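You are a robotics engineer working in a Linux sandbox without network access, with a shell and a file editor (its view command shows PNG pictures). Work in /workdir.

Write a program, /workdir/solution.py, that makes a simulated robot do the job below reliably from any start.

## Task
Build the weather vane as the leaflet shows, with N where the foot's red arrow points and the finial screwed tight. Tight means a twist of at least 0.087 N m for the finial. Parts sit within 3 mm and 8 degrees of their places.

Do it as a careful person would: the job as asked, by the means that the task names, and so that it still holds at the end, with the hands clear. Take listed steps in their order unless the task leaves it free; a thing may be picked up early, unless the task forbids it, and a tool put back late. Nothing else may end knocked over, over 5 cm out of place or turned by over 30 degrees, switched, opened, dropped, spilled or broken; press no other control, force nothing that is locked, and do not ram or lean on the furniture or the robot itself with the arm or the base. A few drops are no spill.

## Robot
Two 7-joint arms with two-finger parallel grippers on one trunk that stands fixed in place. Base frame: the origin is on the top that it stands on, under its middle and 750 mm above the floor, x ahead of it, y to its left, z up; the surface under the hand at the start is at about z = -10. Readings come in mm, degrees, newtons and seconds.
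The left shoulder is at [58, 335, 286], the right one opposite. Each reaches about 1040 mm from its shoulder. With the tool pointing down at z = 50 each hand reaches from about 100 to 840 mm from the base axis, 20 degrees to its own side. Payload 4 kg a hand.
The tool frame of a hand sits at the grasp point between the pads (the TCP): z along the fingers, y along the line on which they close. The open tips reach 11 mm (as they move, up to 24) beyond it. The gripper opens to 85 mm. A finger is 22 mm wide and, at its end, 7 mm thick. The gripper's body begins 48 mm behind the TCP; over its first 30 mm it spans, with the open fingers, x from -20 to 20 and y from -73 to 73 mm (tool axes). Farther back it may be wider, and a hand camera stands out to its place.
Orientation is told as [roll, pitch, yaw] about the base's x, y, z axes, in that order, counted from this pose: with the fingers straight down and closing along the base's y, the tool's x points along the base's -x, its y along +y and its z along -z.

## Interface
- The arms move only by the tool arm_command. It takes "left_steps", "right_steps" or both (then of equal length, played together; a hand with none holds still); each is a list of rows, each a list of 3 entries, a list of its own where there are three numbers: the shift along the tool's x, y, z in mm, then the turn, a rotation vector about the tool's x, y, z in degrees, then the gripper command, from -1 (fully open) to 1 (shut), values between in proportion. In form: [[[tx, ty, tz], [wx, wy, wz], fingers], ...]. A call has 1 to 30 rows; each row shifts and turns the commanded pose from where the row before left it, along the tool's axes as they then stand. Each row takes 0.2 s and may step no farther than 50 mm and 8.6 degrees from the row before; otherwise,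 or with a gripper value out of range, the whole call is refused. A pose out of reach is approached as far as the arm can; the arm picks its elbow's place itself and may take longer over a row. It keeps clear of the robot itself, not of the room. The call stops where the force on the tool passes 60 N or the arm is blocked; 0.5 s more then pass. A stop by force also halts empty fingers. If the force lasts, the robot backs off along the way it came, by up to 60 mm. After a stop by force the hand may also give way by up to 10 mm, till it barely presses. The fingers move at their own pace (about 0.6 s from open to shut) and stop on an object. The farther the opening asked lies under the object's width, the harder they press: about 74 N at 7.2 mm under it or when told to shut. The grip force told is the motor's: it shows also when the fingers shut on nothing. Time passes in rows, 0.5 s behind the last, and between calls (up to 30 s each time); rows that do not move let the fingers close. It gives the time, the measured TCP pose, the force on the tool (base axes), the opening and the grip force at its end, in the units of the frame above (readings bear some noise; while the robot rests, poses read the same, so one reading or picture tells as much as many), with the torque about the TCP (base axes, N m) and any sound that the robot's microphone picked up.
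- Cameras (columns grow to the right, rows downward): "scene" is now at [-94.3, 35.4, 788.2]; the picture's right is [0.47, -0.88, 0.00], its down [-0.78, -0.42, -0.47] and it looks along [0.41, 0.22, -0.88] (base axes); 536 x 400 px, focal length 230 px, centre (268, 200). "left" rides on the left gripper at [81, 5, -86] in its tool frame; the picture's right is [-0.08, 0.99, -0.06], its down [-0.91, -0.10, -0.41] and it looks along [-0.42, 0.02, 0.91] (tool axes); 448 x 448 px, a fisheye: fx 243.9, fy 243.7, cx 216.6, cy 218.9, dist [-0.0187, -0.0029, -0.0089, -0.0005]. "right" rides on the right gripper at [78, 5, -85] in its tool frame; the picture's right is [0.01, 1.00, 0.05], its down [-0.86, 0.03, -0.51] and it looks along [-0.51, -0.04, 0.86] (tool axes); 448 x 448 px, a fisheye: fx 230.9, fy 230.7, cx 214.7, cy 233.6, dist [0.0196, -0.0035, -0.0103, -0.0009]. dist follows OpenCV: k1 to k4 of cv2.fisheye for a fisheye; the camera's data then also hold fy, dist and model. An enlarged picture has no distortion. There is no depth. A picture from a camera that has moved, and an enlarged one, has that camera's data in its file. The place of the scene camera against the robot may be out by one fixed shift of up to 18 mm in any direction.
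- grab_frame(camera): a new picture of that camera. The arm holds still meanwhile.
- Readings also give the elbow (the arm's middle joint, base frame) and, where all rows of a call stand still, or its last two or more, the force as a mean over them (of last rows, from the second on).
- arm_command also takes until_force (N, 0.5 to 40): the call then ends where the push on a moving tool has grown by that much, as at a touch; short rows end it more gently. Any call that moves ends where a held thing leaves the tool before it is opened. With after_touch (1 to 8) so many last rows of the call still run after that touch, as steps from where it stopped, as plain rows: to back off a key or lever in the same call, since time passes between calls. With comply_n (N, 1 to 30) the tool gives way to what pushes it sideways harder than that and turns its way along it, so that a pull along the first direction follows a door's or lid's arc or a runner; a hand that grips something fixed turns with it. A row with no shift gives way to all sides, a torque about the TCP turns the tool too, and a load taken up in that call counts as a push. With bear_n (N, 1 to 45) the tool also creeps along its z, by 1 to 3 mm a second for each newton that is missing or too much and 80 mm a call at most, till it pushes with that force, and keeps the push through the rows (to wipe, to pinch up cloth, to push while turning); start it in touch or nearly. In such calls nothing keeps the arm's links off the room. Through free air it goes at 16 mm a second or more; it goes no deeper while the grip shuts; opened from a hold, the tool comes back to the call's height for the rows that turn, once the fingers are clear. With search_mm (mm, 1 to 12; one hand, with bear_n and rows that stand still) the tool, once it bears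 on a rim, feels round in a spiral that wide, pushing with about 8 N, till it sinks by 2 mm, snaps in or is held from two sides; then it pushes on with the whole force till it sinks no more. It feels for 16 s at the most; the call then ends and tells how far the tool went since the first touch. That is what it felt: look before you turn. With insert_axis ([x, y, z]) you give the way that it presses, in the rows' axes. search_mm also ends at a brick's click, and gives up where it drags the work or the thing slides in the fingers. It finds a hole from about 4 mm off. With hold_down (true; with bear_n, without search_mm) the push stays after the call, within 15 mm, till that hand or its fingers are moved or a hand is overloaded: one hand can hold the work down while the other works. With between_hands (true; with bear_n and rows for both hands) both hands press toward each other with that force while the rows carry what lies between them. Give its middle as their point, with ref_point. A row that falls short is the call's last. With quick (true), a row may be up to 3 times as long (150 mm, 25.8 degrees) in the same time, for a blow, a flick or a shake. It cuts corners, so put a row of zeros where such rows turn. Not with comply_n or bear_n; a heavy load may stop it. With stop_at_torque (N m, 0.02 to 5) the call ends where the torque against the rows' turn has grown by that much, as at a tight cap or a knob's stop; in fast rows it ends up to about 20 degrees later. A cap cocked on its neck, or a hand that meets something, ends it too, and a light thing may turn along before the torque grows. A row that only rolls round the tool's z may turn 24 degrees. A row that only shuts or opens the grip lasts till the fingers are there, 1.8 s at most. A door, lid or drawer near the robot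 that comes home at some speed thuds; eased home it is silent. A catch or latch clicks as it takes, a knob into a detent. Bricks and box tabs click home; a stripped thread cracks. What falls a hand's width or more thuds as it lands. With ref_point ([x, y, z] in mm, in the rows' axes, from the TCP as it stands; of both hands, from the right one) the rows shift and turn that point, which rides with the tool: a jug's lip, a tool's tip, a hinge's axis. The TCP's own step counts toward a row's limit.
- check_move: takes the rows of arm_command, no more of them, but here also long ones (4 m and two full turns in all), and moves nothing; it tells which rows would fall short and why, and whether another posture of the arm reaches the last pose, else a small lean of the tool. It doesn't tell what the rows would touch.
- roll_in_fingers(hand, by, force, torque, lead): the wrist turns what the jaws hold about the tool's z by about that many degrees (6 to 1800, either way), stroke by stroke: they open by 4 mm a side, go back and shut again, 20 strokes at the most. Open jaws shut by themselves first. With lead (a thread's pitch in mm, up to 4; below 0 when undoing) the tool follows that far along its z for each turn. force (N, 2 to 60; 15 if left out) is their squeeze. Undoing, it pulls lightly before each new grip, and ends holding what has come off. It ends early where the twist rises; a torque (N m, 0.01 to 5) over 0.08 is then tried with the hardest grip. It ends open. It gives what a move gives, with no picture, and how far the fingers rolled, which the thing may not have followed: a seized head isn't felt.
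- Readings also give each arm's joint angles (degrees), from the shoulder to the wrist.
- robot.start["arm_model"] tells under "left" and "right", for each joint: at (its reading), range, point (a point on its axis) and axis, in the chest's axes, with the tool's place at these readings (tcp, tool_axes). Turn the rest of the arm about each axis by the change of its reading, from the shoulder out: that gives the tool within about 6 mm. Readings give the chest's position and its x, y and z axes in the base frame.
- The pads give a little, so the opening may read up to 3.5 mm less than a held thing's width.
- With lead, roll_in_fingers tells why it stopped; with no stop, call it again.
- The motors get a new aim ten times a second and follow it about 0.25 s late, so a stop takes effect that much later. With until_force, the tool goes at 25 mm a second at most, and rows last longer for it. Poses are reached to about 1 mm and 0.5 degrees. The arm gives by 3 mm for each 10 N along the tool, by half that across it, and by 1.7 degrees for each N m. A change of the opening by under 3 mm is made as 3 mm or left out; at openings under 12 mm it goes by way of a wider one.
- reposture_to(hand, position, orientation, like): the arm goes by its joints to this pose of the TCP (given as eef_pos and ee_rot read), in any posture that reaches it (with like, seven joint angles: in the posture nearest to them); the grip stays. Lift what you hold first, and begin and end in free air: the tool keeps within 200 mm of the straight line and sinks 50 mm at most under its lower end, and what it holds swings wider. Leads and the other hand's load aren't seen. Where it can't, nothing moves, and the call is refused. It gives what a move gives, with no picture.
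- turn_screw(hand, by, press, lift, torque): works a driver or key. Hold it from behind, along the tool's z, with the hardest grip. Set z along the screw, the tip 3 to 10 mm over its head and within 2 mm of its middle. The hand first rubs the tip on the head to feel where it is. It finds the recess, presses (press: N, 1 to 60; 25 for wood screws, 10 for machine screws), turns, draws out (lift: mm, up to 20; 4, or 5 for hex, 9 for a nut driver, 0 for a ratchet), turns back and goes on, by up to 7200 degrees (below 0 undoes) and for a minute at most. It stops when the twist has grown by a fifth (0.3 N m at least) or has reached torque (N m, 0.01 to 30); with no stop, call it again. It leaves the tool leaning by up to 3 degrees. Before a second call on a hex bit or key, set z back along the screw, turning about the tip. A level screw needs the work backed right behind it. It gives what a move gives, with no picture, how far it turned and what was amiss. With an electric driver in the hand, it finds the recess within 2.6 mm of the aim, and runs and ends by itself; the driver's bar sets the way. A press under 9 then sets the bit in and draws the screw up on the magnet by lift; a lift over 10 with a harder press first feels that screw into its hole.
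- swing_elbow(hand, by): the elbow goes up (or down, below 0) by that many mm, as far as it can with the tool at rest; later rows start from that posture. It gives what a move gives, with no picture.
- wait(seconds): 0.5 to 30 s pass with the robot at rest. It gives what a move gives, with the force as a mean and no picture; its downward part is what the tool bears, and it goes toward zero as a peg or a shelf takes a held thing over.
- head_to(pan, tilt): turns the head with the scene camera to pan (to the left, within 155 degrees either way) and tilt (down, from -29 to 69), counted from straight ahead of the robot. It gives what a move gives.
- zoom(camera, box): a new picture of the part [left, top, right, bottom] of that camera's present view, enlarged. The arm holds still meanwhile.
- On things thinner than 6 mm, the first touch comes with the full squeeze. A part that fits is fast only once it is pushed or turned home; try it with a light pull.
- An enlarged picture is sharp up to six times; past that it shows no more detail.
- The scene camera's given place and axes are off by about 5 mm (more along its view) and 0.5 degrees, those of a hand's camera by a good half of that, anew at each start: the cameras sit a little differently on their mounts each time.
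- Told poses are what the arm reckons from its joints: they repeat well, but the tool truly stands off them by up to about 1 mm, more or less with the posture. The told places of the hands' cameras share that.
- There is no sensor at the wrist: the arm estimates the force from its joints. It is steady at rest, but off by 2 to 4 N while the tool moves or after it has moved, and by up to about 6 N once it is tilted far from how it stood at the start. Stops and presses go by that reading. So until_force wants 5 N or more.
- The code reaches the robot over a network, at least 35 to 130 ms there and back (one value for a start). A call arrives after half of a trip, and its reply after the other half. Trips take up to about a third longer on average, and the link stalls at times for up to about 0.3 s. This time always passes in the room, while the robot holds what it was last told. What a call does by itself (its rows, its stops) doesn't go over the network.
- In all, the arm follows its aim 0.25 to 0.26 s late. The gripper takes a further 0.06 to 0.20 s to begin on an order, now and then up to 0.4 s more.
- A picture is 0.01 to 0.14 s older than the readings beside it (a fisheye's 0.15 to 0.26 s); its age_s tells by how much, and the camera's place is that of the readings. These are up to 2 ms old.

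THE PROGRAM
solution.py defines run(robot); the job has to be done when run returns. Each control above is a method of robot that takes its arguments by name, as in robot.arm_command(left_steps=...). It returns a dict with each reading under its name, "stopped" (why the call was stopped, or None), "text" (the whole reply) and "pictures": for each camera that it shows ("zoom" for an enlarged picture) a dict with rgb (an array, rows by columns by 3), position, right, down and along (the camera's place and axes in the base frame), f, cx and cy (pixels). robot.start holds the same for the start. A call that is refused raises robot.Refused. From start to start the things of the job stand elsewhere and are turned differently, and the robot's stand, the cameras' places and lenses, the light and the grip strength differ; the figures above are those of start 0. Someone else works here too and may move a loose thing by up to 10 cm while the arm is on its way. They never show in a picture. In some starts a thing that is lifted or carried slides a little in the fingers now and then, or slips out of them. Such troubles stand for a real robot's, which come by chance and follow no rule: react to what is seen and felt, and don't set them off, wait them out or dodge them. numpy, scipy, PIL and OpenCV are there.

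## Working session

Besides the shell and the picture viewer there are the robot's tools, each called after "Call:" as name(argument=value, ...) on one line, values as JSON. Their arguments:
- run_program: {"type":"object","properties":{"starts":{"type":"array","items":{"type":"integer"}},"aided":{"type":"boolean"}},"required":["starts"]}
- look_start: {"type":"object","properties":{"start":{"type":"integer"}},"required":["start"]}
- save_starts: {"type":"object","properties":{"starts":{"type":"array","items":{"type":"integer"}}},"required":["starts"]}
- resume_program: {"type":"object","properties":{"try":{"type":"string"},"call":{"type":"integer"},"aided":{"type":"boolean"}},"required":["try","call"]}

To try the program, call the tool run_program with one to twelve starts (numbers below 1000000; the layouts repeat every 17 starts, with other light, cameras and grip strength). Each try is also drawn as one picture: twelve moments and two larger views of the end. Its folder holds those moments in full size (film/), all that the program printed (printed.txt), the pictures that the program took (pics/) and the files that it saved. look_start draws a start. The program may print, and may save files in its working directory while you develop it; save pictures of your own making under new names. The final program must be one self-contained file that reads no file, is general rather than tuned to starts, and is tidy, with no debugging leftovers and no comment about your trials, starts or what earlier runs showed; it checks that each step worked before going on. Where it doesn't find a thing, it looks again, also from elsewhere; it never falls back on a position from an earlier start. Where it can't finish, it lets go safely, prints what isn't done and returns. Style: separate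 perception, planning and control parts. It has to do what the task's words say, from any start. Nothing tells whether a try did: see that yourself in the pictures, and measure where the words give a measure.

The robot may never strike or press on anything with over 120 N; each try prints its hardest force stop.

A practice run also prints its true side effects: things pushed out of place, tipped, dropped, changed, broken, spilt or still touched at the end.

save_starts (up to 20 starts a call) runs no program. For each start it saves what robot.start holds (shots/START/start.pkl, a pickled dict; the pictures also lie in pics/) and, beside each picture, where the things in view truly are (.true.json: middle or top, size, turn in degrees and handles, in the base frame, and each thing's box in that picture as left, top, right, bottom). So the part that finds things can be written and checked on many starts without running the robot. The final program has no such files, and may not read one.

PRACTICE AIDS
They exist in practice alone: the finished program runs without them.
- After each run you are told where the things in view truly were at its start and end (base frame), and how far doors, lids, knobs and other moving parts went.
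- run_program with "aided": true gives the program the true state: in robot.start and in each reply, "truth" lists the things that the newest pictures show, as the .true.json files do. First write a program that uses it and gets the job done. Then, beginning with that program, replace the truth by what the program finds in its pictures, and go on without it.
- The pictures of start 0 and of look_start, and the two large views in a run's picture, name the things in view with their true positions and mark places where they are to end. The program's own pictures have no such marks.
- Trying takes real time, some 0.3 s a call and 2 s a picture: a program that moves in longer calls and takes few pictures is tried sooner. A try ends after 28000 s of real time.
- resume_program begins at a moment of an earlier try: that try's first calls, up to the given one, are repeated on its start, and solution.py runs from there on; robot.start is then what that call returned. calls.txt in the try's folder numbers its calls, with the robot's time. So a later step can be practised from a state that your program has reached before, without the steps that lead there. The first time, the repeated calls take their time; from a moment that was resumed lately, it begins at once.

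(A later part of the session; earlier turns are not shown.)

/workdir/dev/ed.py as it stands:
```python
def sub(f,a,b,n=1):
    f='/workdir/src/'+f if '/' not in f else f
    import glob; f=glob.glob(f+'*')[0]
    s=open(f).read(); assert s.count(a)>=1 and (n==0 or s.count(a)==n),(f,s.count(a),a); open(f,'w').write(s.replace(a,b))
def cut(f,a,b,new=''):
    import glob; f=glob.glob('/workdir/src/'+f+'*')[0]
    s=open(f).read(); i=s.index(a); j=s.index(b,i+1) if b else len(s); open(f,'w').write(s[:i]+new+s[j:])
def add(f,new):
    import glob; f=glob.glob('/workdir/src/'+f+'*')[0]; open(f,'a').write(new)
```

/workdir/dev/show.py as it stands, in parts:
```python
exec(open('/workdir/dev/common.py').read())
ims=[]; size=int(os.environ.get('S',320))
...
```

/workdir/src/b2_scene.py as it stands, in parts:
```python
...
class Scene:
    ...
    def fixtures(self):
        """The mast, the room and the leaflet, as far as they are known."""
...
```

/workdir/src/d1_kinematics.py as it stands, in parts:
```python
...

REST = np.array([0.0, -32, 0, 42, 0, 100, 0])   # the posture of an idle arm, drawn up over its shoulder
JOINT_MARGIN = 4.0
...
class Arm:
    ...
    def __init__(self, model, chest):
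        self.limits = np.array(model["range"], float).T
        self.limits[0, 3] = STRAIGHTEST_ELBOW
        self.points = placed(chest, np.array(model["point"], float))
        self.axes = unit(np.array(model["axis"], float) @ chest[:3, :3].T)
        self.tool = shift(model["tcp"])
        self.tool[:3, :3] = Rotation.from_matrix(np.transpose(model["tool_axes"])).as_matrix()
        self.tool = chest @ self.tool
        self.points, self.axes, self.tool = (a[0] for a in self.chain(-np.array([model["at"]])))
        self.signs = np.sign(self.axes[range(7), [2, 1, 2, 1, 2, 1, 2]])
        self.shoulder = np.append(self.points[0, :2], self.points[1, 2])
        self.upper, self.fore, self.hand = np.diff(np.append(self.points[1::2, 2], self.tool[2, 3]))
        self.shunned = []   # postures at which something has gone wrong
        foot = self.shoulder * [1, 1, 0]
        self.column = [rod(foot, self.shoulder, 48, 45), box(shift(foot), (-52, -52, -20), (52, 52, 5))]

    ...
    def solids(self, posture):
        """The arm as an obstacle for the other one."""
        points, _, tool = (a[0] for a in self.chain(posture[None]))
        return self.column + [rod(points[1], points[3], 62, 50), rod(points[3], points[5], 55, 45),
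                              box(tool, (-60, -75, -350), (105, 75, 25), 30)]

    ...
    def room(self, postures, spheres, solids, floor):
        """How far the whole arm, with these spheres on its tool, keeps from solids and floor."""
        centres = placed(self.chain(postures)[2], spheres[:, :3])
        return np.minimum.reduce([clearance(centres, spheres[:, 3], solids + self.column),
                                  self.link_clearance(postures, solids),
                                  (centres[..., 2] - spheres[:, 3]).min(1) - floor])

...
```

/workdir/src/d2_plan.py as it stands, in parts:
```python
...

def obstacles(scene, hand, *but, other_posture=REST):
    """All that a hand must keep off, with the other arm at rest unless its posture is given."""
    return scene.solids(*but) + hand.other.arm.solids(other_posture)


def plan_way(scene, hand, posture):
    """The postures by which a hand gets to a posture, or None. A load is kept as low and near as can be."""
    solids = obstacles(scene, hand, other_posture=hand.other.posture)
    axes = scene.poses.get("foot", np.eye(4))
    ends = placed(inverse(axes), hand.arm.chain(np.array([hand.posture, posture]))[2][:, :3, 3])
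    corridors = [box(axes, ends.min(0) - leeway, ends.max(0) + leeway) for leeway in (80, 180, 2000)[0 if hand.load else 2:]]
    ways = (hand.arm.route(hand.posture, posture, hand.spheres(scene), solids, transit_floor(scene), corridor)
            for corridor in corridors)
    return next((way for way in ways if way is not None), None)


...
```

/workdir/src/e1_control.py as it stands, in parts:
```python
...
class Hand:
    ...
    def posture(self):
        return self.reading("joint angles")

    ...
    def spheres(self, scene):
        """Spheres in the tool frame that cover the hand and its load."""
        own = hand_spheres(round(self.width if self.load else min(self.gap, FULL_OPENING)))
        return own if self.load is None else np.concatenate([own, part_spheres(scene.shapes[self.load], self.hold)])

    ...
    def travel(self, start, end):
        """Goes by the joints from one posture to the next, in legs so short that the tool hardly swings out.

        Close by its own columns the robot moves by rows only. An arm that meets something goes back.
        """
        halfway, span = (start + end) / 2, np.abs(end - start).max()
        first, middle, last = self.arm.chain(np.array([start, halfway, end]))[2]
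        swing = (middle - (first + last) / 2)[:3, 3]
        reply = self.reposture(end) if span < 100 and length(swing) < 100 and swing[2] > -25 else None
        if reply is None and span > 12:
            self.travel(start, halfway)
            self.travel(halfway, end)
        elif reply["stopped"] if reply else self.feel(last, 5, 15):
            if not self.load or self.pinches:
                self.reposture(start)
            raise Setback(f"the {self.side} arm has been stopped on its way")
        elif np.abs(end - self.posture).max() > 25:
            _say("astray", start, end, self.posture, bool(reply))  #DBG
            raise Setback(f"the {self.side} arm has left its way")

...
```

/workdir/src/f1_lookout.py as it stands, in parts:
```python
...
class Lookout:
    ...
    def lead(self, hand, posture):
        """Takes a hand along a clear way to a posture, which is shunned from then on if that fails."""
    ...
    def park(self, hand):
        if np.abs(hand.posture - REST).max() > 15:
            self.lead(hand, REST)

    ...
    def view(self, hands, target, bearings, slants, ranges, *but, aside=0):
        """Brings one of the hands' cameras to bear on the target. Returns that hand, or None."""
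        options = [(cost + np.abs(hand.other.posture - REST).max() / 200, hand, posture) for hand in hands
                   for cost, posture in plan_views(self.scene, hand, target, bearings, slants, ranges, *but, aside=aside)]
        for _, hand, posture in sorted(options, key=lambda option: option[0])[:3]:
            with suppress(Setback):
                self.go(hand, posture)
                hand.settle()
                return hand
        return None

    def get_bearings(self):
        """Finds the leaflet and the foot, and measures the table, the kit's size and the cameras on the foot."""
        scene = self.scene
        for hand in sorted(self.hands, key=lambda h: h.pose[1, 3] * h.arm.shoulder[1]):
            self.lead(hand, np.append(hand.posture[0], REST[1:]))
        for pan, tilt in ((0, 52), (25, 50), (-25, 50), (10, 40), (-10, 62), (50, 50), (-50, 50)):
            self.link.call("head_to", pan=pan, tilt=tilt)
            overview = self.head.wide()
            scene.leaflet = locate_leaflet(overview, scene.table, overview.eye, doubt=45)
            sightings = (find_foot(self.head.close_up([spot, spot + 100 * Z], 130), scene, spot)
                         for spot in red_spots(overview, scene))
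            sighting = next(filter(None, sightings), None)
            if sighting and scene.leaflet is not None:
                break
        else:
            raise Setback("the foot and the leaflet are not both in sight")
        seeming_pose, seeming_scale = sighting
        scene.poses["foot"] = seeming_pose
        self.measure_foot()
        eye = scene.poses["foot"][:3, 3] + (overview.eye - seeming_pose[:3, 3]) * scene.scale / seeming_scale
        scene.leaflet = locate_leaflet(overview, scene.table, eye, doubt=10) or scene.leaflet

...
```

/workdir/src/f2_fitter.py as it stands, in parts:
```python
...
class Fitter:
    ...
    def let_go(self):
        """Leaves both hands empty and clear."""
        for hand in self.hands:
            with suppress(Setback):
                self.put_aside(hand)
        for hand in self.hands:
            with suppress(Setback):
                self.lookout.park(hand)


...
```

Call:
run_program(starts=[119,120,122,123,124,126,127,128,129,131,132,134])

```text
start 119: the program ran to its end; ended at 1171 s after 510 calls; force stops 0; side effects: none; picture: runs/030_start119/film.png
truly, at the start (base frame, mm): rain cone middle [311.0, 738.0, 1.0], turned -103.0 degrees; short sleeve middle [475.0, 684.0, 2.0], turned 147.0 degrees; compass cross middle [285.0, 452.0, 4.0], turned -41.0 degrees; copper ball middle [314.0, 150.0, 6.0], turned -40.0 degrees; long sleeve middle [469.0, 471.0, 11.0], turned -106.0 degrees; bearing ring middle [291.0, 671.0, -5.0], turned 109.0 degrees; fish vane middle [287.0, 13.0, 14.0], turned -39.0 degrees; north letter middle [455.0, 158.0, 20.0], turned 102.0 degrees; east letter middle [461.0, 308.0, 20.0], turned 112.0 degrees; south letter middle [255.0, -66.0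, 20.0], turned -80.0 degrees; west letter middle [90.0, 68.0, 20.0], turned 168.0 degrees; finial middle [128.0, -36.0, 1.0], turned 118.0 degrees; leaflet middle [621.0, 167.0, 120.0], turned -105.0 degrees
truly, at the end (base frame, mm): rain cone middle [305.0, 283.0, 9.0], turned -158.0 degrees; compass cross middle [305.0, 282.0, 56.0], turned -100.0 degrees; copper ball middle [305.0, 282.0, 85.0], turned -64.0 degrees; long sleeve middle [306.0, 282.0, 122.0], turned -117.0 degrees; bearing ring middle [305.0, 281.0, 148.0], turned 114.0 degrees; fish vane middle [306.0, 282.0, 177.0], turned -100.0 degrees; north letter middle [393.0, 266.0, 82.0], turned -10.0 degrees; east letter middle [290.0, 194.0, 82.0], turned -100.0 degrees; south letter middle [218.0, 297.0, 82.0], turned -10.0 degrees; west letter middle [321.0, 369.0, 82.0], turned -100.0 degrees; finial middle [305.0, 282.0, 205.0], turned -92.0 degrees
The weather vane is built and its finial is tight.
setbacks 4 [508 t1166 r993] find_on

start 120: the program ran to its end; ended at 1293 s after 587 calls; force stops 0; side effects: none; picture: runs/030_start120/film.png
truly, at the start (base frame, mm): rain cone middle [234.0, 320.0, 6.0], turned 47.0 degrees; short sleeve middle [495.0, 223.0, 7.0], turned -38.0 degrees; compass cross middle [576.0, 352.0, 9.0], turned -114.0 degrees; copper ball middle [670.0, 672.0, 11.0], turned 164.0 degrees; long sleeve middle [450.0, 135.0, 16.0], turned -127.0 degrees; bearing ring middle [543.0, 611.0, 0.0], turned 10.0 degrees; fish vane middle [325.0, 85.0, 19.0], turned 158.0 degrees; north letter middle [225.0, 186.0, 25.0], turned 74.0 degrees; east letter middle [331.0, 358.0, 25.0], turned 50.0 degrees; south letter middle [145.0, 281.0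, 25.0], turned -146.0 degrees; west letter middle [84.0, -178.0, 25.0], turned -148.0 degrees; finial middle [101.0, 182.0, 6.0], turned -167.0 degrees; leaflet middle [597.0, -18.0, 128.0], turned -139.0 degrees
truly, at the end (base frame, mm): rain cone middle [378.0, 229.0, 14.0], turned 31.0 degrees; short sleeve middle [377.0, 231.0, 36.0], turned -40.0 degrees; compass cross middle [378.0, 230.0, 62.0], turned -46.0 degrees; copper ball middle [377.0, 230.0, 91.0], turned 75.0 degrees; long sleeve middle [378.0, 231.0, 129.0], turned -114.0 degrees; bearing ring middle [378.0, 230.0, 155.0], turned 8.0 degrees; fish vane middle [378.0, 230.0, 185.0], turned -137.0 degrees; north letter middle [441.0, 166.0, 88.0], turned -46.0 degrees; east letter middle [313.0, 168.0, 88.0], turned -136.0 degrees; south letter middle [315.0, 295.0, 88.0], turned -46.0 degrees; west letter middle [443.0, 293.0, 88.0], turned -136.0 degrees; finial middle [377.0, 230.0, 213.0], turned 26.0 degrees
The weather vane is built and its finial is tight.
setbacks 13 [587 t1292 r1128] SETBAC

start 122: the program ran to its end; ended at 22 s after 8 calls; force stops 0; side effects: none; picture: runs/030_start122/film.png
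truly, at the start (base frame, mm): rain cone middle [743.0, 482.0, 4.0], turned -105.0 degrees; short sleeve middle [241.0, 139.0, 5.0], turned -160.0 degrees; compass cross middle [396.0, 430.0, 7.0], turned -15.0 degrees; copper ball middle [336.0, 688.0, 9.0], turned -167.0 degrees; long sleeve middle [-30.0, 75.0, 14.0], turned -99.0 degrees; bearing ring middle [295.0, 618.0, -1.0], turned -75.0 degrees; fish vane middle [151.0, 79.0, 17.0], turned -69.0 degrees; north letter middle [586.0, 607.0, 22.0], turned 151.0 degrees; east letter middle [52.0, -115.0, 22.0], turned -169.0 degrees; south letter middle [206.0, -103.0, 22.0], turned 123.0 degrees; west letter middle [347.0, 168.0, 22.0], turned -150.0 degrees; finial middle [66.0, 244.0, 4.0], turned 145.0 degrees; leaflet middle [624.0, 135.0, 130.0], turned -138.0 degrees
truly, at the end (base frame, mm): rain cone middle [743.0, 482.0, 4.0], turned -105.0 degrees; short sleeve middle [241.0, 139.0, 5.0], turned -160.0 degrees; compass cross middle [396.0, 430.0, 7.0], turned -15.0 degrees; copper ball middle [336.0, 688.0, 9.0], turned -167.0 degrees; long sleeve middle [-30.0, 75.0, 14.0], turned -99.0 degrees; bearing ring middle [295.0, 618.0, -1.0], turned -75.0 degrees; fish vane middle [151.0, 79.0, 17.0], turned -69.0 degrees; north letter middle [586.0, 607.0, 22.0], turned 151.0 degrees; east letter middle [52.0, -115.0, 22.0], turned -169.0 degrees; south letter middle [206.0, -103.0, 22.0], turned 123.0 degrees; west letter middle [347.0, 168.0, 22.0], turned -150.0 degrees; finial middle [66.0, 244.0, 4.0], turned 145.0 degrees
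Not mounted: rain cone, short sleeve, compass cross, S, N, W, E, copper ball, long sleeve, bearing ring, fish vane, finial (the right arm has left its way).
setbacks 2 [7 t18 r11] SETBACK the

start 123: the program ran to its end; ended at 19 s after 8 calls; force stops 0; side effects: none; picture: runs/030_start123/film.png
truly, at the start (base frame, mm): rain cone middle [140.0, -184.0, 5.0], turned -114.0 degrees; short sleeve middle [222.0, -36.0, 6.0], turned 76.0 degrees; compass cross middle [520.0, 261.0, 8.0], turned 132.0 degrees; copper ball middle [242.0, 379.0, 10.0], turned -131.0 degrees; long sleeve middle [471.0, -106.0, 16.0], turned 4.0 degrees; bearing ring middle [41.0, 234.0, 0.0], turned -5.0 degrees; fish vane middle [420.0, -352.0, 19.0], turned 135.0 degrees; north letter middle [341.0, -471.0, 24.0], turned -3.0 degrees; east letter middle [380.0, -524.0, 24.0], turned -49.0 degrees; south letter middle [241.0, -258.0, 24.0], turned 115.0 degrees; west letter middle [280.0, -382.0, 24.0], turned 94.0 degrees; finial middle [308.0, -563.0, 6.0], turned 56.0 degrees; leaflet middle [638.0, -243.0, 122.0], turned -92.0 degrees
truly, at the end (base frame, mm): rain cone middle [140.0, -184.0, 5.0], turned -114.0 degrees; short sleeve middle [222.0, -36.0, 6.0], turned 76.0 degrees; compass cross middle [520.0, 261.0, 8.0], turned 132.0 degrees; copper ball middle [242.0, 379.0, 10.0], turned -131.0 degrees; long sleeve middle [471.0, -106.0, 16.0], turned 4.0 degrees; bearing ring middle [41.0, 234.0, 0.0], turned -5.0 degrees; fish vane middle [420.0, -352.0, 19.0], turned 135.0 degrees; north letter middle [341.0, -471.0, 24.0], turned -3.0 degrees; east letter middle [380.0, -524.0, 24.0], turned -49.0 degrees; south letter middle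 [241.0, -258.0, 24.0], turned 115.0 degrees; west letter middle [280.0, -382.0, 24.0], turned 94.0 degrees; finial middle [308.0, -563.0, 6.0], turned 56.0 degrees
Not mounted: rain cone, short sleeve, compass cross, S, N, W, E, copper ball, long sleeve, bearing ring, fish vane, finial (the left arm has left its way).
setbacks 1 [5 t8 r5] SETBACK the le

start 124: the program ran to its end; ended at 1099 s after 572 calls; force stops 0; side effects: none; picture: runs/030_start124/film.png
truly, at the start (base frame, mm): rain cone middle [421.0, -93.0, 1.0], turned 51.0 degrees; short sleeve middle [216.0, 366.0, 2.0], turned -63.0 degrees; compass cross middle [285.0, 94.0, 4.0], turned 28.0 degrees; copper ball middle [91.0, -40.0, 6.0], turned 134.0 degrees; long sleeve middle [312.0, 284.0, 12.0], turned -77.0 degrees; bearing ring middle [92.0, 242.0, -4.0], turned -60.0 degrees; fish vane middle [501.0, -460.0, 15.0], turned 33.0 degrees; north letter middle [187.0, -358.0, 20.0], turned 144.0 degrees; east letter middle [282.0, -352.0, 20.0], turned -130.0 degrees; south letter middle [362.0, -630.0, 20.0], turned 9.0 degrees; west letter middle [422.0, -258.0, 20.0], turned 133.0 degrees; finial middle [226.0, -463.0, 2.0], turned -135.0 degrees; leaflet middle [630.0, 7.0, 124.0], turned -74.0 degrees
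truly, at the end (base frame, mm): rain cone middle [305.0, -167.0, 9.0], turned 51.0 degrees; compass cross middle [306.0, -168.0, 58.0], turned -167.0 degrees; copper ball middle [91.0, -40.0, 6.0], turned 134.0 degrees; long sleeve middle [312.0, 284.0, 12.0], turned -77.0 degrees; bearing ring middle [92.0, 242.0, -4.0], turned -60.0 degrees; fish vane middle [506.0, -447.0, 15.0], turned 45.0 degrees; north letter middle [394.0, -147.0, 84.0], turned 14.0 degrees; east letter middle [316.0, -307.0, 7.0], turned 49.0 degrees; south letter middle [217.0, -189.0, 84.0], turned 13.0 degrees; west letter middle [285.0, -79.0, 84.0], turned 104.0 degrees; finial middle [226.0, -463.0, 2.0], turned -135.0 degrees
Not mounted: E, copper ball, long sleeve, bearing ring, fish vane, finial (the E could not be mounted: the part has left the hand).
setbacks 9 [572 t1099 r1039] SETBAC

start 126: the program ran to its end; ended at 1512 s after 681 calls; force stops 0; side effects: none; picture: runs/030_start126/film.png
truly, at the start (base frame, mm): rain cone middle [326.0, 318.0, 5.0], turned 27.0 degrees; short sleeve middle [-17.0, 646.0, 6.0], turned 17.0 degrees; compass cross middle [240.0, 491.0, 8.0], turned 170.0 degrees; copper ball middle [23.0, 466.0, 10.0], turned 62.0 degrees; long sleeve middle [202.0, 367.0, 15.0], turned 114.0 degrees; bearing ring middle [187.0, 709.0, -1.0], turned 6.0 degrees; fish vane middle [430.0, 9.0, 18.0], turned 170.0 degrees; north letter middle [248.0, 45.0, 23.0], turned -161.0 degrees; east letter middle [65.0, -139.0, 23.0], turned 152.0 degrees; south letter middle [277.0, -279.0, 23.0], turned -122.0 degrees; west letter middle [292.0, 170.0, 23.0], turned 53.0 degrees; finial middle [224.0, 182.0, 5.0], turned 132.0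 degrees; leaflet middle [545.0, 284.0, 132.0], turned -94.0 degrees
truly, at the end (base frame, mm): rain cone middle [204.0, 286.0, 13.0], turned 75.0 degrees; short sleeve middle [203.0, 287.0, 34.0], turned -71.0 degrees; compass cross middle [203.0, 286.0, 59.0], turned -180.0 degrees; copper ball middle [203.0, 286.0, 88.0], turned -35.0 degrees; long sleeve middle [203.0, 286.0, 124.0], turned -139.0 degrees; bearing ring middle [203.0, 287.0, 150.0], turned 4.0 degrees; fish vane middle [203.0, 288.0, 178.0], turned -92.0 degrees; north letter middle [290.0, 286.0, 85.0], turned 0.0 degrees; east letter middle [203.0, 198.0, 85.0], turned -90.0 degrees; south letter middle [116.0, 286.0, 85.0], turned 3.0 degrees; west letter middle [203.0, 374.0, 85.0], turned 90.0 degrees; finial middle [203.0, 286.0, 206.0], turned 174.0 degrees
The weather vane is built and its finial is tight.
setbacks 20 [681 t1512 r1452] SETBAC

start 127: the program ran to its end; ended at 19 s after 8 calls; force stops 0; side effects: none; picture: runs/030_start127/film.png
truly, at the start (base frame, mm): rain cone middle [20.0, 672.0, 2.0], turned -152.0 degrees; short sleeve middle [267.0, 641.0, 3.0], turned -19.0 degrees; compass cross middle [375.0, 463.0, 5.0], turned -14.0 degrees; copper ball middle [370.0, 733.0, 7.0], turned -163.0 degrees; long sleeve middle [213.0, 619.0, 12.0], turned -132.0 degrees; bearing ring middle [233.0, 526.0, -4.0], turned 2.0 degrees; fish vane middle [265.0, -207.0, 15.0], turned 117.0 degrees; north letter middle [97.0, 248.0, 21.0], turned 111.0 degrees; east letter middle [85.0, -14.0, 21.0], turned 34.0 degrees; south letter middle [419.0, 41.0, 21.0], turned -88.0 degrees; west letter middle [42.0, 165.0, 21.0], turned 40.0 degrees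; finial middle [332.0, 97.0, 2.0], turned 175.0 degrees; leaflet middle [603.0, 205.0, 132.0], turned -94.0 degrees
truly, at the end (base frame, mm): rain cone middle [20.0, 672.0, 2.0], turned -152.0 degrees; short sleeve middle [267.0, 641.0, 3.0], turned -19.0 degrees; compass cross middle [375.0, 463.0, 5.0], turned -14.0 degrees; copper ball middle [370.0, 733.0, 7.0], turned -163.0 degrees; long sleeve middle [213.0, 619.0, 12.0], turned -132.0 degrees; bearing ring middle [233.0, 526.0, -4.0], turned 2.0 degrees; fish vane middle [265.0, -207.0, 15.0], turned 117.0 degrees; north letter middle [97.0, 248.0, 21.0], turned 111.0 degrees; east letter middle [85.0, -14.0, 21.0], turned 34.0 degrees; south letter middle [419.0, 41.0, 21.0], turned -88.0 degrees; west letter middle [42.0, 165.0, 21.0], turned 40.0 degrees; finial middle [332.0, 97.0, 2.0], turned 175.0 degrees
Not mounted: rain cone, short sleeve, compass cross, S, N, W, E, copper ball, long sleeve, bearing ring, fish vane, finial (the right arm has left its way).
setbacks 1 [5 t8 r5] SETBACK the ri

start 128: the program ran to its end; ended at 1328 s after 544 calls; force stops 0; side effects: none; picture: runs/030_start128/film.png
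truly, at the start (base frame, mm): rain cone middle [410.0, 513.0, 3.0], turned -172.0 degrees; short sleeve middle [-9.0, 240.0, 4.0], turned 147.0 degrees; compass cross middle [336.0, 218.0, 6.0], turned -19.0 degrees; copper ball middle [220.0, 605.0, 8.0], turned -46.0 degrees; long sleeve middle [106.0, 448.0, 13.0], turned -150.0 degrees; bearing ring middle [487.0, 357.0, -2.0], turned 161.0 degrees; fish vane middle [160.0, -16.0, 16.0], turned -142.0 degrees; north letter middle [-153.0, 90.0, 21.0], turned 7.0 degrees; east letter middle [20.0, -168.0, 21.0], turned 2.0 degrees; south letter middle [128.0, -141.0, 21.0], turned 113.0 degrees; west letter middle [310.0, 32.0, 21.0], turned 148.0 degrees; finial middle [-123.0, -159.0, 3.0], turned -160.0 degrees; leaflet middle [531.0, -4.0, 122.0], turned -112.0 degrees
truly, at the end (base frame, mm): rain cone middle [194.0, 136.0, 11.0], turned -66.0 degrees; short sleeve middle [195.0, 135.0, 32.0], turned 145.0 degrees; compass cross middle [194.0, 136.0, 55.0], turned 59.0 degrees; copper ball middle [195.0, 136.0, 82.0], turned -152.0 degrees; bearing ring middle [194.0, 136.0, 141.0], turned 177.0 degrees; fish vane middle [196.0, 137.0, 169.0], turned -121.0 degrees; north letter middle [266.0, 94.0, 80.0], turned -31.0 degrees; east letter middle [151.0, 65.0, 80.0], turned -121.0 degrees; south letter middle [123.0, 179.0, 80.0], turned -31.0 degrees; west letter middle [237.0, 208.0, 80.0], turned -121.0 degrees; finial middle [195.0, 136.0, 195.0], turned -171.0 degrees
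The weather vane is built and its finial is tight.
setbacks 15 [542 t1322 r1154] find_o

start 129: the program ran to its end; ended at 22 s after 8 calls; force stops 0; side effects: none; picture: runs/030_start129/film.png
truly, at the start (base frame, mm): rain cone middle [449.0, -148.0, 2.0], turned -98.0 degrees; short sleeve middle [144.0, 302.0, 3.0], turned 154.0 degrees; compass cross middle [251.0, 10.0, 5.0], turned 6.0 degrees; copper ball middle [17.0, 145.0, 7.0], turned 62.0 degrees; long sleeve middle [-33.0, 185.0, 12.0], turned -147.0 degrees; bearing ring middle [-122.0, 64.0, -3.0], turned -122.0 degrees; fish vane middle [622.0, -450.0, 15.0], turned -79.0 degrees; north letter middle [404.0, -250.0, 20.0], turned -172.0 degrees; east letter middle [205.0, -269.0, 20.0], turned -114.0 degrees; south letter middle [520.0, -507.0, 20.0], turned -88.0 degrees; west letter middle [461.0, -364.0, 20.0], turned 11.0 degrees; finial middle [463.0, -645.0, 3.0], turned -20.0 degrees; leaflet middle [571.0, 22.0, 128.0], turned -49.0 degrees
truly, at the end (base frame, mm): rain cone middle [449.0, -148.0, 2.0], turned -98.0 degrees; short sleeve middle [144.0, 302.0, 3.0], turned 154.0 degrees; compass cross middle [251.0, 10.0, 5.0], turned 6.0 degrees; copper ball middle [17.0, 145.0, 7.0], turned 62.0 degrees; long sleeve middle [-33.0, 185.0, 12.0], turned -147.0 degrees; bearing ring middle [-122.0, 64.0, -3.0], turned -122.0 degrees; fish vane middle [622.0, -450.0, 15.0], turned -79.0 degrees; north letter middle [404.0, -250.0, 20.0], turned -172.0 degrees; east letter middle [205.0, -269.0, 20.0], turned -114.0 degrees; south letter middle [520.0, -507.0, 20.0], turned -88.0 degrees; west letter middle [461.0, -364.0, 20.0], turned 11.0 degrees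; finial middle [463.0, -645.0, 3.0], turned -20.0 degrees
Not mounted: rain cone, short sleeve, compass cross, S, N, W, E, copper ball, long sleeve, bearing ring, fish vane, finial (the left arm has left its way).
setbacks 1 [5 t9 r6] SETBACK the le

start 131: the program ran to its end; ended at 1368 s after 588 calls; force stops 0; side effects: none; picture: runs/030_start131/film.png
truly, at the start (base frame, mm): rain cone middle [225.0, 427.0, 1.0], turned 46.0 degrees; short sleeve middle [355.0, 402.0, 2.0], turned 170.0 degrees; compass cross middle [356.0, 220.0, 4.0], turned -107.0 degrees; copper ball middle [496.0, 418.0, 6.0], turned 165.0 degrees; long sleeve middle [125.0, 230.0, 11.0], turned 92.0 degrees; bearing ring middle [283.0, 424.0, -4.0], turned 20.0 degrees; fish vane middle [174.0, -202.0, 15.0], turned 7.0 degrees; north letter middle [108.0, -79.0, 20.0], turned -69.0 degrees; east letter middle [226.0, -309.0, 20.0], turned -9.0 degrees; south letter middle [374.0, -157.0, 20.0], turned 52.0 degrees; west letter middle [239.0, -440.0, 20.0], turned 17.0 degrees; finial middle [-14.0, -377.0, 1.0], turned 5.0 degrees; leaflet middle [524.0, -196.0, 114.0], turned -98.0 degrees
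truly, at the end (base frame, mm): rain cone middle [279.0, -22.0, 9.0], turned -12.0 degrees; short sleeve middle [279.0, -22.0, 31.0], turned 168.0 degrees; compass cross middle [278.0, -22.0, 57.0], turned -102.0 degrees; copper ball middle [278.0, -23.0, 87.0], turned 109.0 degrees; long sleeve middle [278.0, -22.0, 124.0], turned 96.0 degrees; bearing ring middle [278.0, -22.0, 150.0], turned 49.0 degrees; fish vane middle [279.0, -21.0, 180.0], turned -104.0 degrees; north letter middle [366.0, -41.0, 83.0], turned -12.0 degrees; east letter middle [260.0, -110.0, 83.0], turned -102.0 degrees; south letter middle [191.0, -3.0, 83.0], turned -12.0 degrees; west letter middle [298.0, 65.0, 83.0], turned 78.0 degrees; finial middle [278.0, -22.0, 208.0], turned 25.0 degrees
The weather vane is built and its finial is tight.
setbacks 16 [588 t1368 r1340] SETBAC

start 132: the program ran to its end; ended at 1369 s after 601 calls; force stops 0; side effects: none; picture: runs/030_start132/film.png
truly, at the start (base frame, mm): rain cone middle [122.0, 169.0, 5.0], turned 66.0 degrees; short sleeve middle [118.0, 466.0, 6.0], turned 74.0 degrees; compass cross middle [421.0, 429.0, 8.0], turned -126.0 degrees; copper ball middle [287.0, 640.0, 10.0], turned 155.0 degrees; long sleeve middle [207.0, 653.0, 16.0], turned -95.0 degrees; bearing ring middle [446.0, 570.0, 0.0], turned 36.0 degrees; fish vane middle [5.0, -157.0, 19.0], turned 143.0 degrees; north letter middle [142.0, 46.0, 24.0], turned 56.0 degrees; east letter middle [336.0, 85.0, 24.0], turned -16.0 degrees; south letter middle [278.0, 58.0, 24.0], turned -38.0 degrees; west letter middle [226.0, -122.0, 24.0], turned 90.0 degrees; finial middle [428.0, 0.0, 6.0], turned -70.0 degrees; leaflet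 middle [619.0, 182.0, 133.0], turned -100.0 degrees
truly, at the end (base frame, mm): rain cone middle [291.0, 185.0, 13.0], turned -54.0 degrees; short sleeve middle [290.0, 184.0, 35.0], turned -54.0 degrees; compass cross middle [290.0, 185.0, 60.0], turned 78.0 degrees; copper ball middle [291.0, 185.0, 89.0], turned 54.0 degrees; long sleeve middle [290.0, 184.0, 125.0], turned 165.0 degrees; bearing ring middle [290.0, 184.0, 151.0], turned -4.0 degrees; fish vane middle [291.0, 186.0, 181.0], turned -102.0 degrees; north letter middle [376.0, 166.0, 86.0], turned -12.0 degrees; east letter middle [271.0, 99.0, 86.0], turned -102.0 degrees; south letter middle [204.0, 203.0, 86.0], turned -12.0 degrees; west letter middle [309.0, 271.0, 86.0], turned 78.0 degrees; finial middle [290.0, 184.0, 209.0], turned -56.0 degrees
The weather vane is built and its finial is tight.
setbacks 6 [601 t1369 r1219] SETBAC

start 134: the program ran to its end; ended at 889 s after 567 calls; force stops 0; side effects: none; picture: runs/030_start134/film.png
truly, at the start (base frame, mm): rain cone middle [594.0, 470.0, 10.0], turned 140.0 degrees; short sleeve middle [475.0, 533.0, 11.0], turned -91.0 degrees; compass cross middle [325.0, 426.0, 13.0], turned 89.0 degrees; copper ball middle [194.0, 171.0, 15.0], turned -28.0 degrees; long sleeve middle [388.0, 145.0, 20.0], turned -106.0 degrees; bearing ring middle [386.0, 675.0, 5.0], turned -179.0 degrees; fish vane middle [106.0, -144.0, 24.0], turned 174.0 degrees; north letter middle [541.0, 643.0, 29.0], turned -59.0 degrees; east letter middle [87.0, 152.0, 29.0], turned 45.0 degrees; south letter middle [327.0, 56.0, 29.0], turned 115.0 degrees; west letter middle [-134.0, -69.0, 29.0], turned -169.0 degrees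; finial middle [244.0, -8.0, 11.0], turned 53.0 degrees; leaflet middle [535.0, 56.0, 132.0], turned -133.0 degrees
truly, at the end (base frame, mm): rain cone middle [293.0, 204.0, 18.0], turned 135.0 degrees; compass cross middle [292.0, 204.0, 65.0], turned 46.0 degrees; copper ball middle [194.0, 171.0, 15.0], turned -28.0 degrees; long sleeve middle [388.0, 145.0, 20.0], turned -106.0 degrees; bearing ring middle [386.0, 675.0, 5.0], turned -179.0 degrees; fish vane middle [106.0, -144.0, 24.0], turned 174.0 degrees; north letter middle [541.0, 643.0, 29.0], turned -59.0 degrees; east letter middle [87.0, 152.0, 29.0], turned 45.0 degrees; south letter middle [263.0, 236.0, 77.0], turned -52.0 degrees; west letter middle [-134.0, -69.0, 29.0], turned -169.0 degrees; finial middle [244.0, -8.0, 11.0], turned 53.0 degrees
Not mounted: S, N, W, E, copper ball, long sleeve, bearing ring, fish vane, finial (the S could not be mounted: it is out of sight or out of reach).
setbacks 7 [565 t882 r799] SETBACK
```

```bash
cd /workdir && grep -H astray runs/030*/log.txt | sed -E 's/runs.030_start//; s/.log.txt//; s/ t[0-9]+ r[0-9]+//' | cut -c1-220; cat runs/030_start122/log.txt | cut -c1-150; dev/sb 030 10 | grep -v "left its way"
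```

```text
119:[76] astray [ 31.4 -2.4 -0.1 39.7 -1.1 98.8 -13.3] [ 0. -32. 0. 42. 0. 100. 0.] [ 22.5 -30. -17.9 42. 32.4 104. -15.7] True
119:[121] astray [34.5 -3.2 0.8 54.2 -0.3 94. 67.1] [ 0. -32. 0. 42. 0. 100. 0.] [ 22. -29.8 -17.9 41.8 32.2 104.1 -15.4] True
119:[347] astray [ -5.5 0.4 0. 71.5 -11.7 93. -12. ] [ 0. -32. 0. 42. 0. 100. 0.] [ 22.5 -29.5 -18.2 41.2 32.8 104.7 -15.5] True
119:[429] astray [-14.4 -2.3 0.2 69. -10.7 98.4 -12.7] [ 0. -32. 0. 42. 0. 100. 0.] [ 22.4 -29.9 -17.8 41.9 32.3 104. -15.3] True
120:[77] astray [ 27.3 -3.6 -0.6 41.6 -1.1 98. -13.4] [ 0. -32. 0. 42. 0. 100. 0.] [ 21.7 -29.6 -17.6 41.3 31.8 104.3 -15. ] True
120:[179] astray [ 2.9 1.8 0.9 78.8 33.4 72.6 -32.5] [ 0. -32. 0. 42. 0. 100. 0.] [-18.7 -31. 14.5 41.9 -26.6 103.5 12.6] True
120:[210] astray [ 23.9 0.2 -0.1 83.5 -66.8 63.4 -11.5] [ 0. -32. 0. 42. 0. 100. 0.] [ 21.8 -29.5 -17.6 40.9 31.7 104.6 -15. ] True
120:[248] astray [32.4 0.7 -0.9 77.7 19.3 84.6 13.7] [ 0. -32. 0. 42. 0. 100. 0.] [-18.8 -31. 14.8 41.9 -27. 103.5 12.8] True
120:[420] astray [-23.6 5.4 -0.1 77.5 -19.6 89.5 40.6] [ 0. -32. 0. 42. 0. 100. 0.] [-18.9 -31.3 14.7 42.6 -27. 103. 13. ] True
120:[457] astray [ 13.3 -2.8 -22.2 103.7 76.5 6.3 -108.4] [ -1.7 -36.6 -44.5 98.9 46.2 63.9 -86.7] [ 30.1 -21.3 -42.9 99. 67.7 88.3 -103.4] True
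120:[484] astray [28.9 -1.8 -0.8 67.6 15.4 96.7 18.6] [ 0. -32. 0. 42. 0. 100. 0.] [-18.9 -31. 14.7 42.1 -27. 103.4 12.7] True
120:[587] astray [-28.6 -5.7 0.1 82.5 -21. 93.6 35.6] [ 0. -32. 0. 42. 0. 100. 0.] [-18.9 -31. 14.7 42. -27. 103.5 13. ] True
122:[5] astray [ 52.5 -1.8 0.8 44. -0.3 102.8 64.5] [ 52.5 -32. 0. 42. 0. 100. 0. ] [ 70.6 -30.1 -15.1 41.3 26.9 103.2 -12.7] True
122:[7] astray [ 13.8 -7. 34. 62.1 -8.4 95.3 -70.3] [ 0. -32. 0. 42. 0. 100. 0.] [-18.8 -31. 14.8 42.1 -27. 103.4 12.6] True
123:[5] astray [ 37.5 0.1 -3.9 43.2 2.1 101.8 68.5] [ 37.5 -32. 0. 42. 0. 100. 0. ] [ 18.3 -31.1 15. 42.3 -27.5 103.4 13.4] True
124:[312] astray [ 12.8 -3.7 -0.3 79. -35.9 70.8 -29.1] [ 0. -32. 0. 42. 0. 100. 0.] [ 22.1 -29.6 -17.5 41.1 31.9 104.5 -15. ] True
124:[340] astray [44.6 1.2 -0.4 69.8 15.3 92. 15.8] [ 0. -32. 0. 42. 0. 100. 0.] [-18.6 -31.2 14.8 42.5 -26.9 103.1 13. ] True
124:[375] astray [39.6 2.1 -0.8 67.1 19. 66.8 55.5] [ 0. -32. 0. 42. 0. 100. 0.] [ 21.9 -29.9 -17.8 41.9 32. 103.9 -15. ] True
124:[572] astray [-10.9 0. 3.5 75.9 -17.4 69. 50. ] [ 0. -32. 0. 42. 0. 100. 0.] [-18.2 -31.5 13.9 42.7 -25.8 102.5 12.5] True
126:[81] astray [ 35.6 -4.5 -0.5 43.2 -0.9 97.3 -13.4] [ 0. -32. 0. 42. 0. 100. 0.] [-19.1 -31.4 14.5 42.8 -26.7 102.8 13. ] True
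126:[260] astray [38.9 -0.9 -1.1 82.2 9.8 85.4 5.5] [ 0. -32. 0. 42. 0. 100. 0.] [ 22.4 -29.6 -18. 41.6 32.5 104.2 -15.3] True
126:[349] astray [-34.5 4.7 0.1 81.3 -3.6 89.4 48.1] [ 0. -32. 0. 42. 0. 100. 0.] [-19. -30.9 15. 41.9 -27.3 103.6 13.1] True
126:[404] astray [ 23.9 7.2 0.6 73.2 -46. 78.2 32.4] [ 0. -32. 0. 42. 0. 100. 0.] [-18.6 -31.3 14.7 42.5 -26.8 103.1 12.9] True
126:[501] astray [-36.1 4.8 0.1 80.7 -8.8 89.7 46.2] [ 0. -32. 0. 42. 0. 100. 0.] [-19. -30.8 14.7 41.7 -27.1 103.7 13. ] True
126:[535] astray [ 18.6 2.9 -0.8 78.2 -42.1 79.5 33.3] [ 0. -32. 0. 42. 0. 100. 0.] [-19. -31.4 14.6 42.8 -26.9 102.8 13.1] True
126:[565] astray [-13.2 -5.1 0.4 73.8 -6.5 97.9 -7. ] [ 0. -32. 0. 42. 0. 100. 0.] [-19. -31. 14.9 42.2 -27.3 103.5 13. ] True
126:[594] astray [ 17.9 4.6 -1.2 66.2 -31.6 87. 23.8] [ 0. -32. 0. 42. 0. 100. 0.] [-18.9 -31. 15.1 42.1 -27.3 103.5 13. ] True
126:[647] astray [43.8 5.9 -2. 74.3 27.6 80.4 16.3] [ 0. -32. 0. 42. 0. 100. 0.] [-19. -31.2 14.9 42.5 -27.3 103. 13. ] True
126:[681] astray [ 23.6 7.1 -0.8 46.1 -21.4 96.8 -38.6] [ 0. -32. 0. 42. 0. 100. 0.] [-18.8 -31.1 14.8 42.3 -27.1 103.3 13.1] True
127:[5] astray [51.3 -3.2 0.8 49.1 -0.3 99.2 65. ] [ 51.3 -32. 0. 42. 0. 100. 0. ] [ 33.3 -31.3 14.3 42.5 -26. 102.9 12.6] True
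128:[116] astray [38.6 -5.2 -0.8 79.2 -4.5 85.4 -6.8] [ 0. -32. 0. 42. 0. 100. 0.] [-18.9 -31.2 14.6 42.4 -26.8 103.1 12.9] True
128:[164] astray [ 86.9 39.9 -86.1 128.2 55.2 13.6 75.9] [ 75.3 53.4 -114.4 132.5 41.9 -28.6 92.5] [ 49.9 10.3 -93.8 132.2 67.1 -79.8 46.1] True
128:[317] astray [ 1. -0.4 0.2 74. -15.8 89.6 -15. ] [ 0. -32. 0. 42. 0. 100. 0.] [ 22. -29.5 -17.8 41.2 32. 104.5 -15. ] True
128:[450] astray [ 7.1 -1.9 -0.2 69.5 -10.2 97.8 -12.1] [ 0. -32. 0. 42. 0. 100. 0.] [ 22.4 -29.7 -17.9 41.7 32.4 104.2 -15.5] True
129:[5] astray [ 45. -3. -3.8 42.6 1.8 105.5 64.8] [ 45. -32. 0. 42. 0. 100. 0.] [ 62.2 -30.7 -13.9 42. 25.2 102.3 -12.1] True
131:[168] astray [47.5 6.5 -0.8 67.7 18.5 88. 16.4] [ 0. -32. 0. 42. 0. 100. 0.] [-18.9 -31. 14.6 42. -26.9 103.5 12.8] True
131:[199] astray [47.5 3.6 -1. 72. 18.8 87. 15.3] [ 0. -32. 0. 42. 0. 100. 0.] [ 21.9 -29.5 -18. 41.1 32.2 104.6 -15.5] True
131:[306] astray [ 7.9 5.6 -0.6 60.9 -18.9 92. -24.2] [ 0. -32. 0. 42. 0. 100. 0.] [-18.8 -31.3 14.8 42.7 -27. 103. 13.1] True
131:[337] astray [48.9 1.8 0.1 69.2 21.2 87.2 22.8] [ 0. -32. 0. 42. 0. 100. 0.] [ 22. -29.7 -17.5 41.3 31.7 104.2 -15.1] True
131:[400] astray [ -1.3 4.4 -0.7 80. -26.2 86. 39.4] [ 0. -32. 0. 42. 0. 100. 0.] [-19. -31.2 14.6 42.2 -26.8 103.2 13. ] True
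131:[452] astray [ 0.4 4.1 0.6 70.3 -20.1 95.9 35. ] [ 0. -32. 0. 42. 0. 100. 0.] [ 22.4 -29.8 -17.8 41.8 32.3 104. -15.2] True
131:[484] astray [47. -0.2 -1.7 62.4 18.1 98. 23.4] [ 0. -32. 0. 42. 0. 100. 0.] [-18.8 -31.1 14.5 42.2 -26.7 103.3 12.9] True
131:[588] astray [ 2.1 1.3 -0.9 68.8 -21.9 97.3 30.3] [ 0. -32. 0. 42. 0. 100. 0.] [-18.6 -31.2 14.5 42.2 -26.7 103.2 12.6] True
132:[146] astray [ 24.3 -0.2 -1. 69.9 -7. 88.7 -12.2] [ 0. -32. 0. 42. 0. 100. 0.] [ 17.8 -30.3 -14.4 41.5 26.1 102.9 -12.6] True
132:[398] astray [ 12.6 3.9 -0.3 64. -24.6 84. -30.3] [ 0. -32. 0. 42. 0. 100. 0.] [ 22.1 -29.6 -18. 41.4 32.3 104.3 -15.3] True
132:[601] astray [ 15.8 1.2 -1.3 57. -21.4 93. -35.2] [ 0. -32. 0. 42. 0. 100. 0.] [ 17.6 -30.4 -14.1 41.5 25.6 102.9 -12.3] True
134:[394] astray [40.7 1.2 -0.5 45.9 0.2 98. 38.5] [ 0. -32. 0. 42. 0. 100. 0.] [-18.4 -31.4 14.2 42.6 -26.2 102.7 12.5] True
[5 t9 r6] astray [ 52.5 -1.8 0.8 44. -0.3 102.8 64.5] [ 52.5 -32. 0. 42. 0. 100. 0. ] [ 70.6 -30.1 -15.1 41.3 26.9 103.2 -12.7] True
[5 t9 r6] SETBACK the right arm has left its way
[7 t18 r11] astray [ 13.8 -7. 34. 62.1 -8.4 95.3 -70.3] [ 0. -32. 0. 42. 0. 100. 0.] [-18.8 -31. 14.8 42.1 -27. 103.4 12.6] True
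[7 t18 r11] SETBACK the left arm has left its way
== 030_start119 0
== 030_start120 10
== 030_start122 0
== 030_start123 0
== 030_start124 2
[353] the part has left the hand
[389] STOP reposture_to [ 506. -446. 103.] at [506.0, -447.0, 104.6] the held thing left the tool
[389] the right arm has been stopped on its way
[530] the part has left the hand
[570] the E could not be mounted: the part has left the hand
== 030_start126 16
[440] the part has left the hand
[458] the copper ball is not where it was
== 030_start127 0
== 030_start128 14
[157] the right arm has no clear way
== 030_start129 0
== 030_start131 12
[368] the copper ball is not where it was
[525] the finial is not where it was
== 030_start132 4
[190] the short sleeve is not where it was
== 030_start134 0
[153] the part has left the hand
[356] it is out of sight or out of reach
[435] it is out of sight or out of reach
[565] the S could not be mounted: it is out of sight or out of reach
```

```bash
cd /workdir && cat > /tmp/e.py <<'E'
import sys; sys.path.insert(0,'/workdir/dev')
from ed import *
sub('d1','REST = np.array([0.0, -32, 0, 42, 0, 100, 0])','REST = np.array([0.0, -25, 0, 42, 0, 100, 0])')
sub('d1','''        self.shunned = []   #''','''        self.rest = REST
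        self.shunned = []   #''')
sub('e1','np.abs(end - self.posture).max() > 25','np.abs(end - self.posture).max() > 35')
cut('d2','def obstacles','def plan_way','''def obstacles(scene, hand, *but):
    """All that a hand must keep off once the other arm is at rest."""
    return scene.solids(*but) + hand.other.arm.solids(hand.other.arm.rest)


def plan_rest(scene, hand):
    """The posture in which an idle arm waits, turned off the wall if need be."""
    postures = REST + np.outer((0, 20, -20, 40, -40), np.eye(7)[0])
    return postures[hand.arm.room(postures, hand.spheres(scene), scene.fixtures(), scene.table).argmax()]


''')
sub('d2','solids = obstacles(scene, hand, other_posture=hand.other.posture)','solids = scene.solids() + hand.other.arm.solids(hand.other.posture)')
sub('f1','''        if np.abs(hand.posture - REST).max() > 15:
            self.lead(hand, REST)''','''        if np.abs(hand.posture - hand.arm.rest).max() > 15:
            self.lead(hand, hand.arm.rest)''')
sub('f1','hand.other.posture - REST','hand.other.posture - hand.other.arm.rest')
sub('f1','''            self.lead(hand, np.append(hand.posture[0], REST[1:]))
''','''            with suppress(Setback):
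                self.lead(hand, np.append(hand.posture[0], REST[1:]))
''')
sub('f1','''        scene.poses["foot"] = seeming_pose
''','''        scene.poses["foot"] = seeming_pose
        for hand in self.hands:
            hand.arm.rest = plan_rest(scene, hand)
''')
E
python3 /tmp/e.py; W=170 dev/lg 030_start124 "===== E" | grep -vE "identify|no way th|astray|left its" | head -64
```

```text
[337] plan_step#176 ===== E l1.0 t9 w8.6 at [ 282. -352. -10.] > l0.7 t9 w8.6 at [ 327. -256. 54.] True
[338]  l 1 [182.4 328.5 845.8] F [1.3 0.0 0.5] gap 24.00 0.00  
[340] plan_step#177 ===== E l1.0 t9 w8.6 at [ 282. -352. -10.] > l0.7 t9 w8.6 at [ 327. -256. 54.] True
[341]  l 1 [182.4 328.5 845.8] F [1.2 0.0 0.2] gap 24.00 0.10  
[345]  l 1 [283.9 -350.2 127.9] F [0.7 0.7 -0.1] gap 24.00 0.10  
[346] refit#178 p113 E d [-0.9 0.6 0. 0. 0. -0.3] sup 0.80 sh 1.00
[347]  l 11 u10 [281.8 -350.0 75.2] F [1.4 -0.4 -0.5] gap 24.00 0.10  
[348] refit#179 p114 E d [-0. 0.3 0. 0. 0. -0.1] sup 0.89 sh 1.00
[349]  l 6 u10 [282.7 -349.4 47.3] F [0.7 0.3 0.1] gap 24.00 0.10  
[350]  l 1 [282.7 -349.5 47.6] F [0.5 0.4 0.6] gap 8.30 75.80  
[352]  l 17 u20 [282.9 -349.7 113.1] F [-0.6 -0.2 -0.2] gap 0.00 57.30 the held thing left the tool 
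[353]  l 3 u20 [283.0 -348.6 128.2] F [0.4 0.5 -1.3] gap 0.00 56.80  
[353] SETBACK the part has left the hand
[372] plan_step#206 ===== fish vane r0.2 t0 w23.6 at [ 502. -459. -10.] > r0.4 t0 w23.6 at [ 506. -447. -10.] False
[373]  r 1 [182.5 -328.7 846.1] F [0.7 -1.2 0.1] gap 40.00 0.00  
[375] plan_step#207 ===== fish vane r0.2 t0 w23.6 at [ 502. -459. -10.] > r0.4 t0 w23.6 at [ 506. -447. -10.] False
[376]  r 1 [182.5 -328.7 846.1] F [0.8 -1.2 0.2] gap 40.00 0.10  
[380]  r 1 [502.0 -458.5 102.7] F [0.4 0.4 1.2] gap 40.00 0.10  
[381] refit#208 p129 fish vane d [ 0.6 -0.1 0. 0. 0. -0.1] sup 0.85 sh 0.90
[382]  r 11 u10 [502.0 -458.7 50.5] F [-0.3 0.4 2.1] gap 40.00 0.00  
[383] refit#209 p130 fish vane d [-0.1 -0.3 0. 0. 0. -0. ] sup 0.75 sh 0.64
[384]  r 6 u10 [501.8 -458.7 22.7] F [0.8 -0.7 0.3] gap 40.00 0.10  
[385]  r 1 [502.0 -458.5 23.0] F [0.2 -1.3 0.5] gap 23.70 73.20  
[387]  r 17 u20 [501.5 -458.2 103.0] F [0.9 0.1 -4.6] gap 23.70 73.20  
[388] measure_hold#210 p131 fish vane dw [ 0.5 -0.4 0. ] rt [-0. 0. 0.] sup 0.76 sh 0.48
[388] plan_step#211 ===== fish vane held > r0.2 t0 w23.6 at [ 506. -447. -10.] False
[389] STOP reposture_to [ 506. -446. 103.] at [506.0 -447.0 104.6] [-15.2 34.2 -0.5 100.3 0.3 45.5 59.6] the held thing left the tool
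[389] SETBACK the right arm has been stopped on its way
[393] plan_step#214 ===== fish vane r0.5 t18 w23.6 at [ 507. -443. -10.] > r0.3 t18 w23.6 at [ 505. -446. -10.] False
[394]  r 1 [270.0 -447.0 330.6] F [0.8 -1.4 0.1] gap 40.00 0.10  
[396]  r 1 [503.3 -446.9 101.9] F [0.4 -0.6 0.2] gap 40.00 0.00  
[397] refit#215 p134 fish vane d [ 0. -0.1 -0. 0. 0. -0.2] sup 0.86 sh 0.91
[398]  r 11 u10 [503.2 -446.5 49.7] F [0.0 0.1 0.5] gap 40.00 0.00  
[399] refit#216 p135 fish vane d [ 0.1 -0.1 0. 0. 0. -0.2] sup 0.80 sh 0.68
[400]  r 6 u10 [503.0 -446.6 22.1] F [-0.7 0.0 0.0] gap 40.00 0.10  
[401]  r 1 [502.9 -446.5 22.0] F [-0.6 -0.2 0.4] gap 23.70 73.20  
[403]  r 16 u20 [502.7 -448.0 103.2] F [-0.2 -1.4 -4.5] gap 23.70 73.20  
[404] measure_hold#217 p136 fish vane dw [ 0.4 0.2 -0. ] rt [-0. -0. 0.1] sup 0.78 sh 0.54
[404] plan_step#218 ===== fish vane held > r0.2 t18 w23.6 at [ 506. -447. -10.] False
[407] measure_hold#219 p137 fish vane dw [ 0.3 0.1 -0. ] rt [-0. -0. 0.] sup 0.80 sh 0.54
[408]  r 12 u10 [501.4 -451.2 46.3] F [0.2 -0.3 -1.3] gap 23.70 73.10  
[409]  r 9 u7 [502.1 -452.0 22.1] F [-1.5 -0.9 1.4] gap 23.70 72.90  
[410]  r 1 [501.8 -451.0 21.0] F [-0.4 -0.6 1.3] gap 35.50 0.10  
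[411]  r 16 u20 [501.2 -451.6 101.7] F [-0.2 0.4 -0.7] gap 35.50 0.00  
[411] plan_step#220 ===== fish vane r0.2 t18 w23.6 at [ 506. -447. -10.] > r0.1 t18 w23.6 at [ 506. -447. -10.] False
[412]  r 1 [501.1 -451.6 101.3] F [-0.3 0.3 -0.7] gap 39.70 0.10  
[414]  r 1 [502.9 -450.3 101.9] F [-0.2 -1.1 -0.2] gap 39.70 0.10  
[415] refit#221 p138 fish vane d [-0.4 -0.8 0. 0. 0. -0.2] sup 0.84 sh 0.91
[416]  r 11 u10 [501.9 -451.2 50.1] F [-1.1 -0.4 1.1] gap 39.70 0.10  
[417] refit#222 p139 fish vane d [ 0.1 -0.2 0. 0. 0. -0.2] sup 0.81 sh 0.69
[418]  r 6 u10 [501.7 -450.9 22.3] F [0.2 -0.4 1.7] gap 39.70 0.20  
[419]  r 1 [502.1 -450.9 22.3] F [0.3 0.4 1.2] gap 23.70 75.70  
[421]  r 16 u20 [501.6 -452.0 102.6] F [-0.1 -0.3 -4.5] gap 23.70 75.20  
[422] measure_hold#223 p140 fish vane dw [-0.1 0.1 -0. ] rt [ 0. -0. -0.1] sup 0.78 sh 0.53
[422] plan_step#224 ===== fish vane held > r0.2 t18 w23.6 at [ 506. -447. -10.] False
[425] measure_hold#225 p141 fish vane dw [ 0. -0.2 -0. ] rt [ 0. -0. -0.1] sup 0.80 sh 0.55
[426]  r 12 u10 [503.1 -450.3 46.5] F [0.2 0.2 -1.0] gap 23.70 75.40  
[427]  r 9 u7 [503.4 -450.4 22.4] F [-0.1 0.0 -0.4] gap 23.70 75.50  
[428]  r 1 [503.8 -450.5 22.5] F [-0.6 0.7 0.2] gap 35.50 0.00  
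[429]  r 16 u20 [502.0 -451.0 102.0] F [-1.0 -1.4 -1.1] gap 35.50 0.10  
[429] plan_step#226 ===== fish vane r0.2 t18 w23.6 at [ 506. -447. -10.] > r0.1 t18 w23.6 at [ 506. -447. -10.] False
[430]  r 1 [502.1 -451.0 101.5] F [-0.9 -1.3 -1.4] gap 39.70 0.00  
[432]  r 1 [502.2 -450.3 101.7] F [-0.7 -0.7 -1.5] gap 39.70 0.10  
[433] refit#227 p142 fish vane d [ 0.4 -0.4 0. 0. 0. 0.3] sup 0.87 sh 0.91
```

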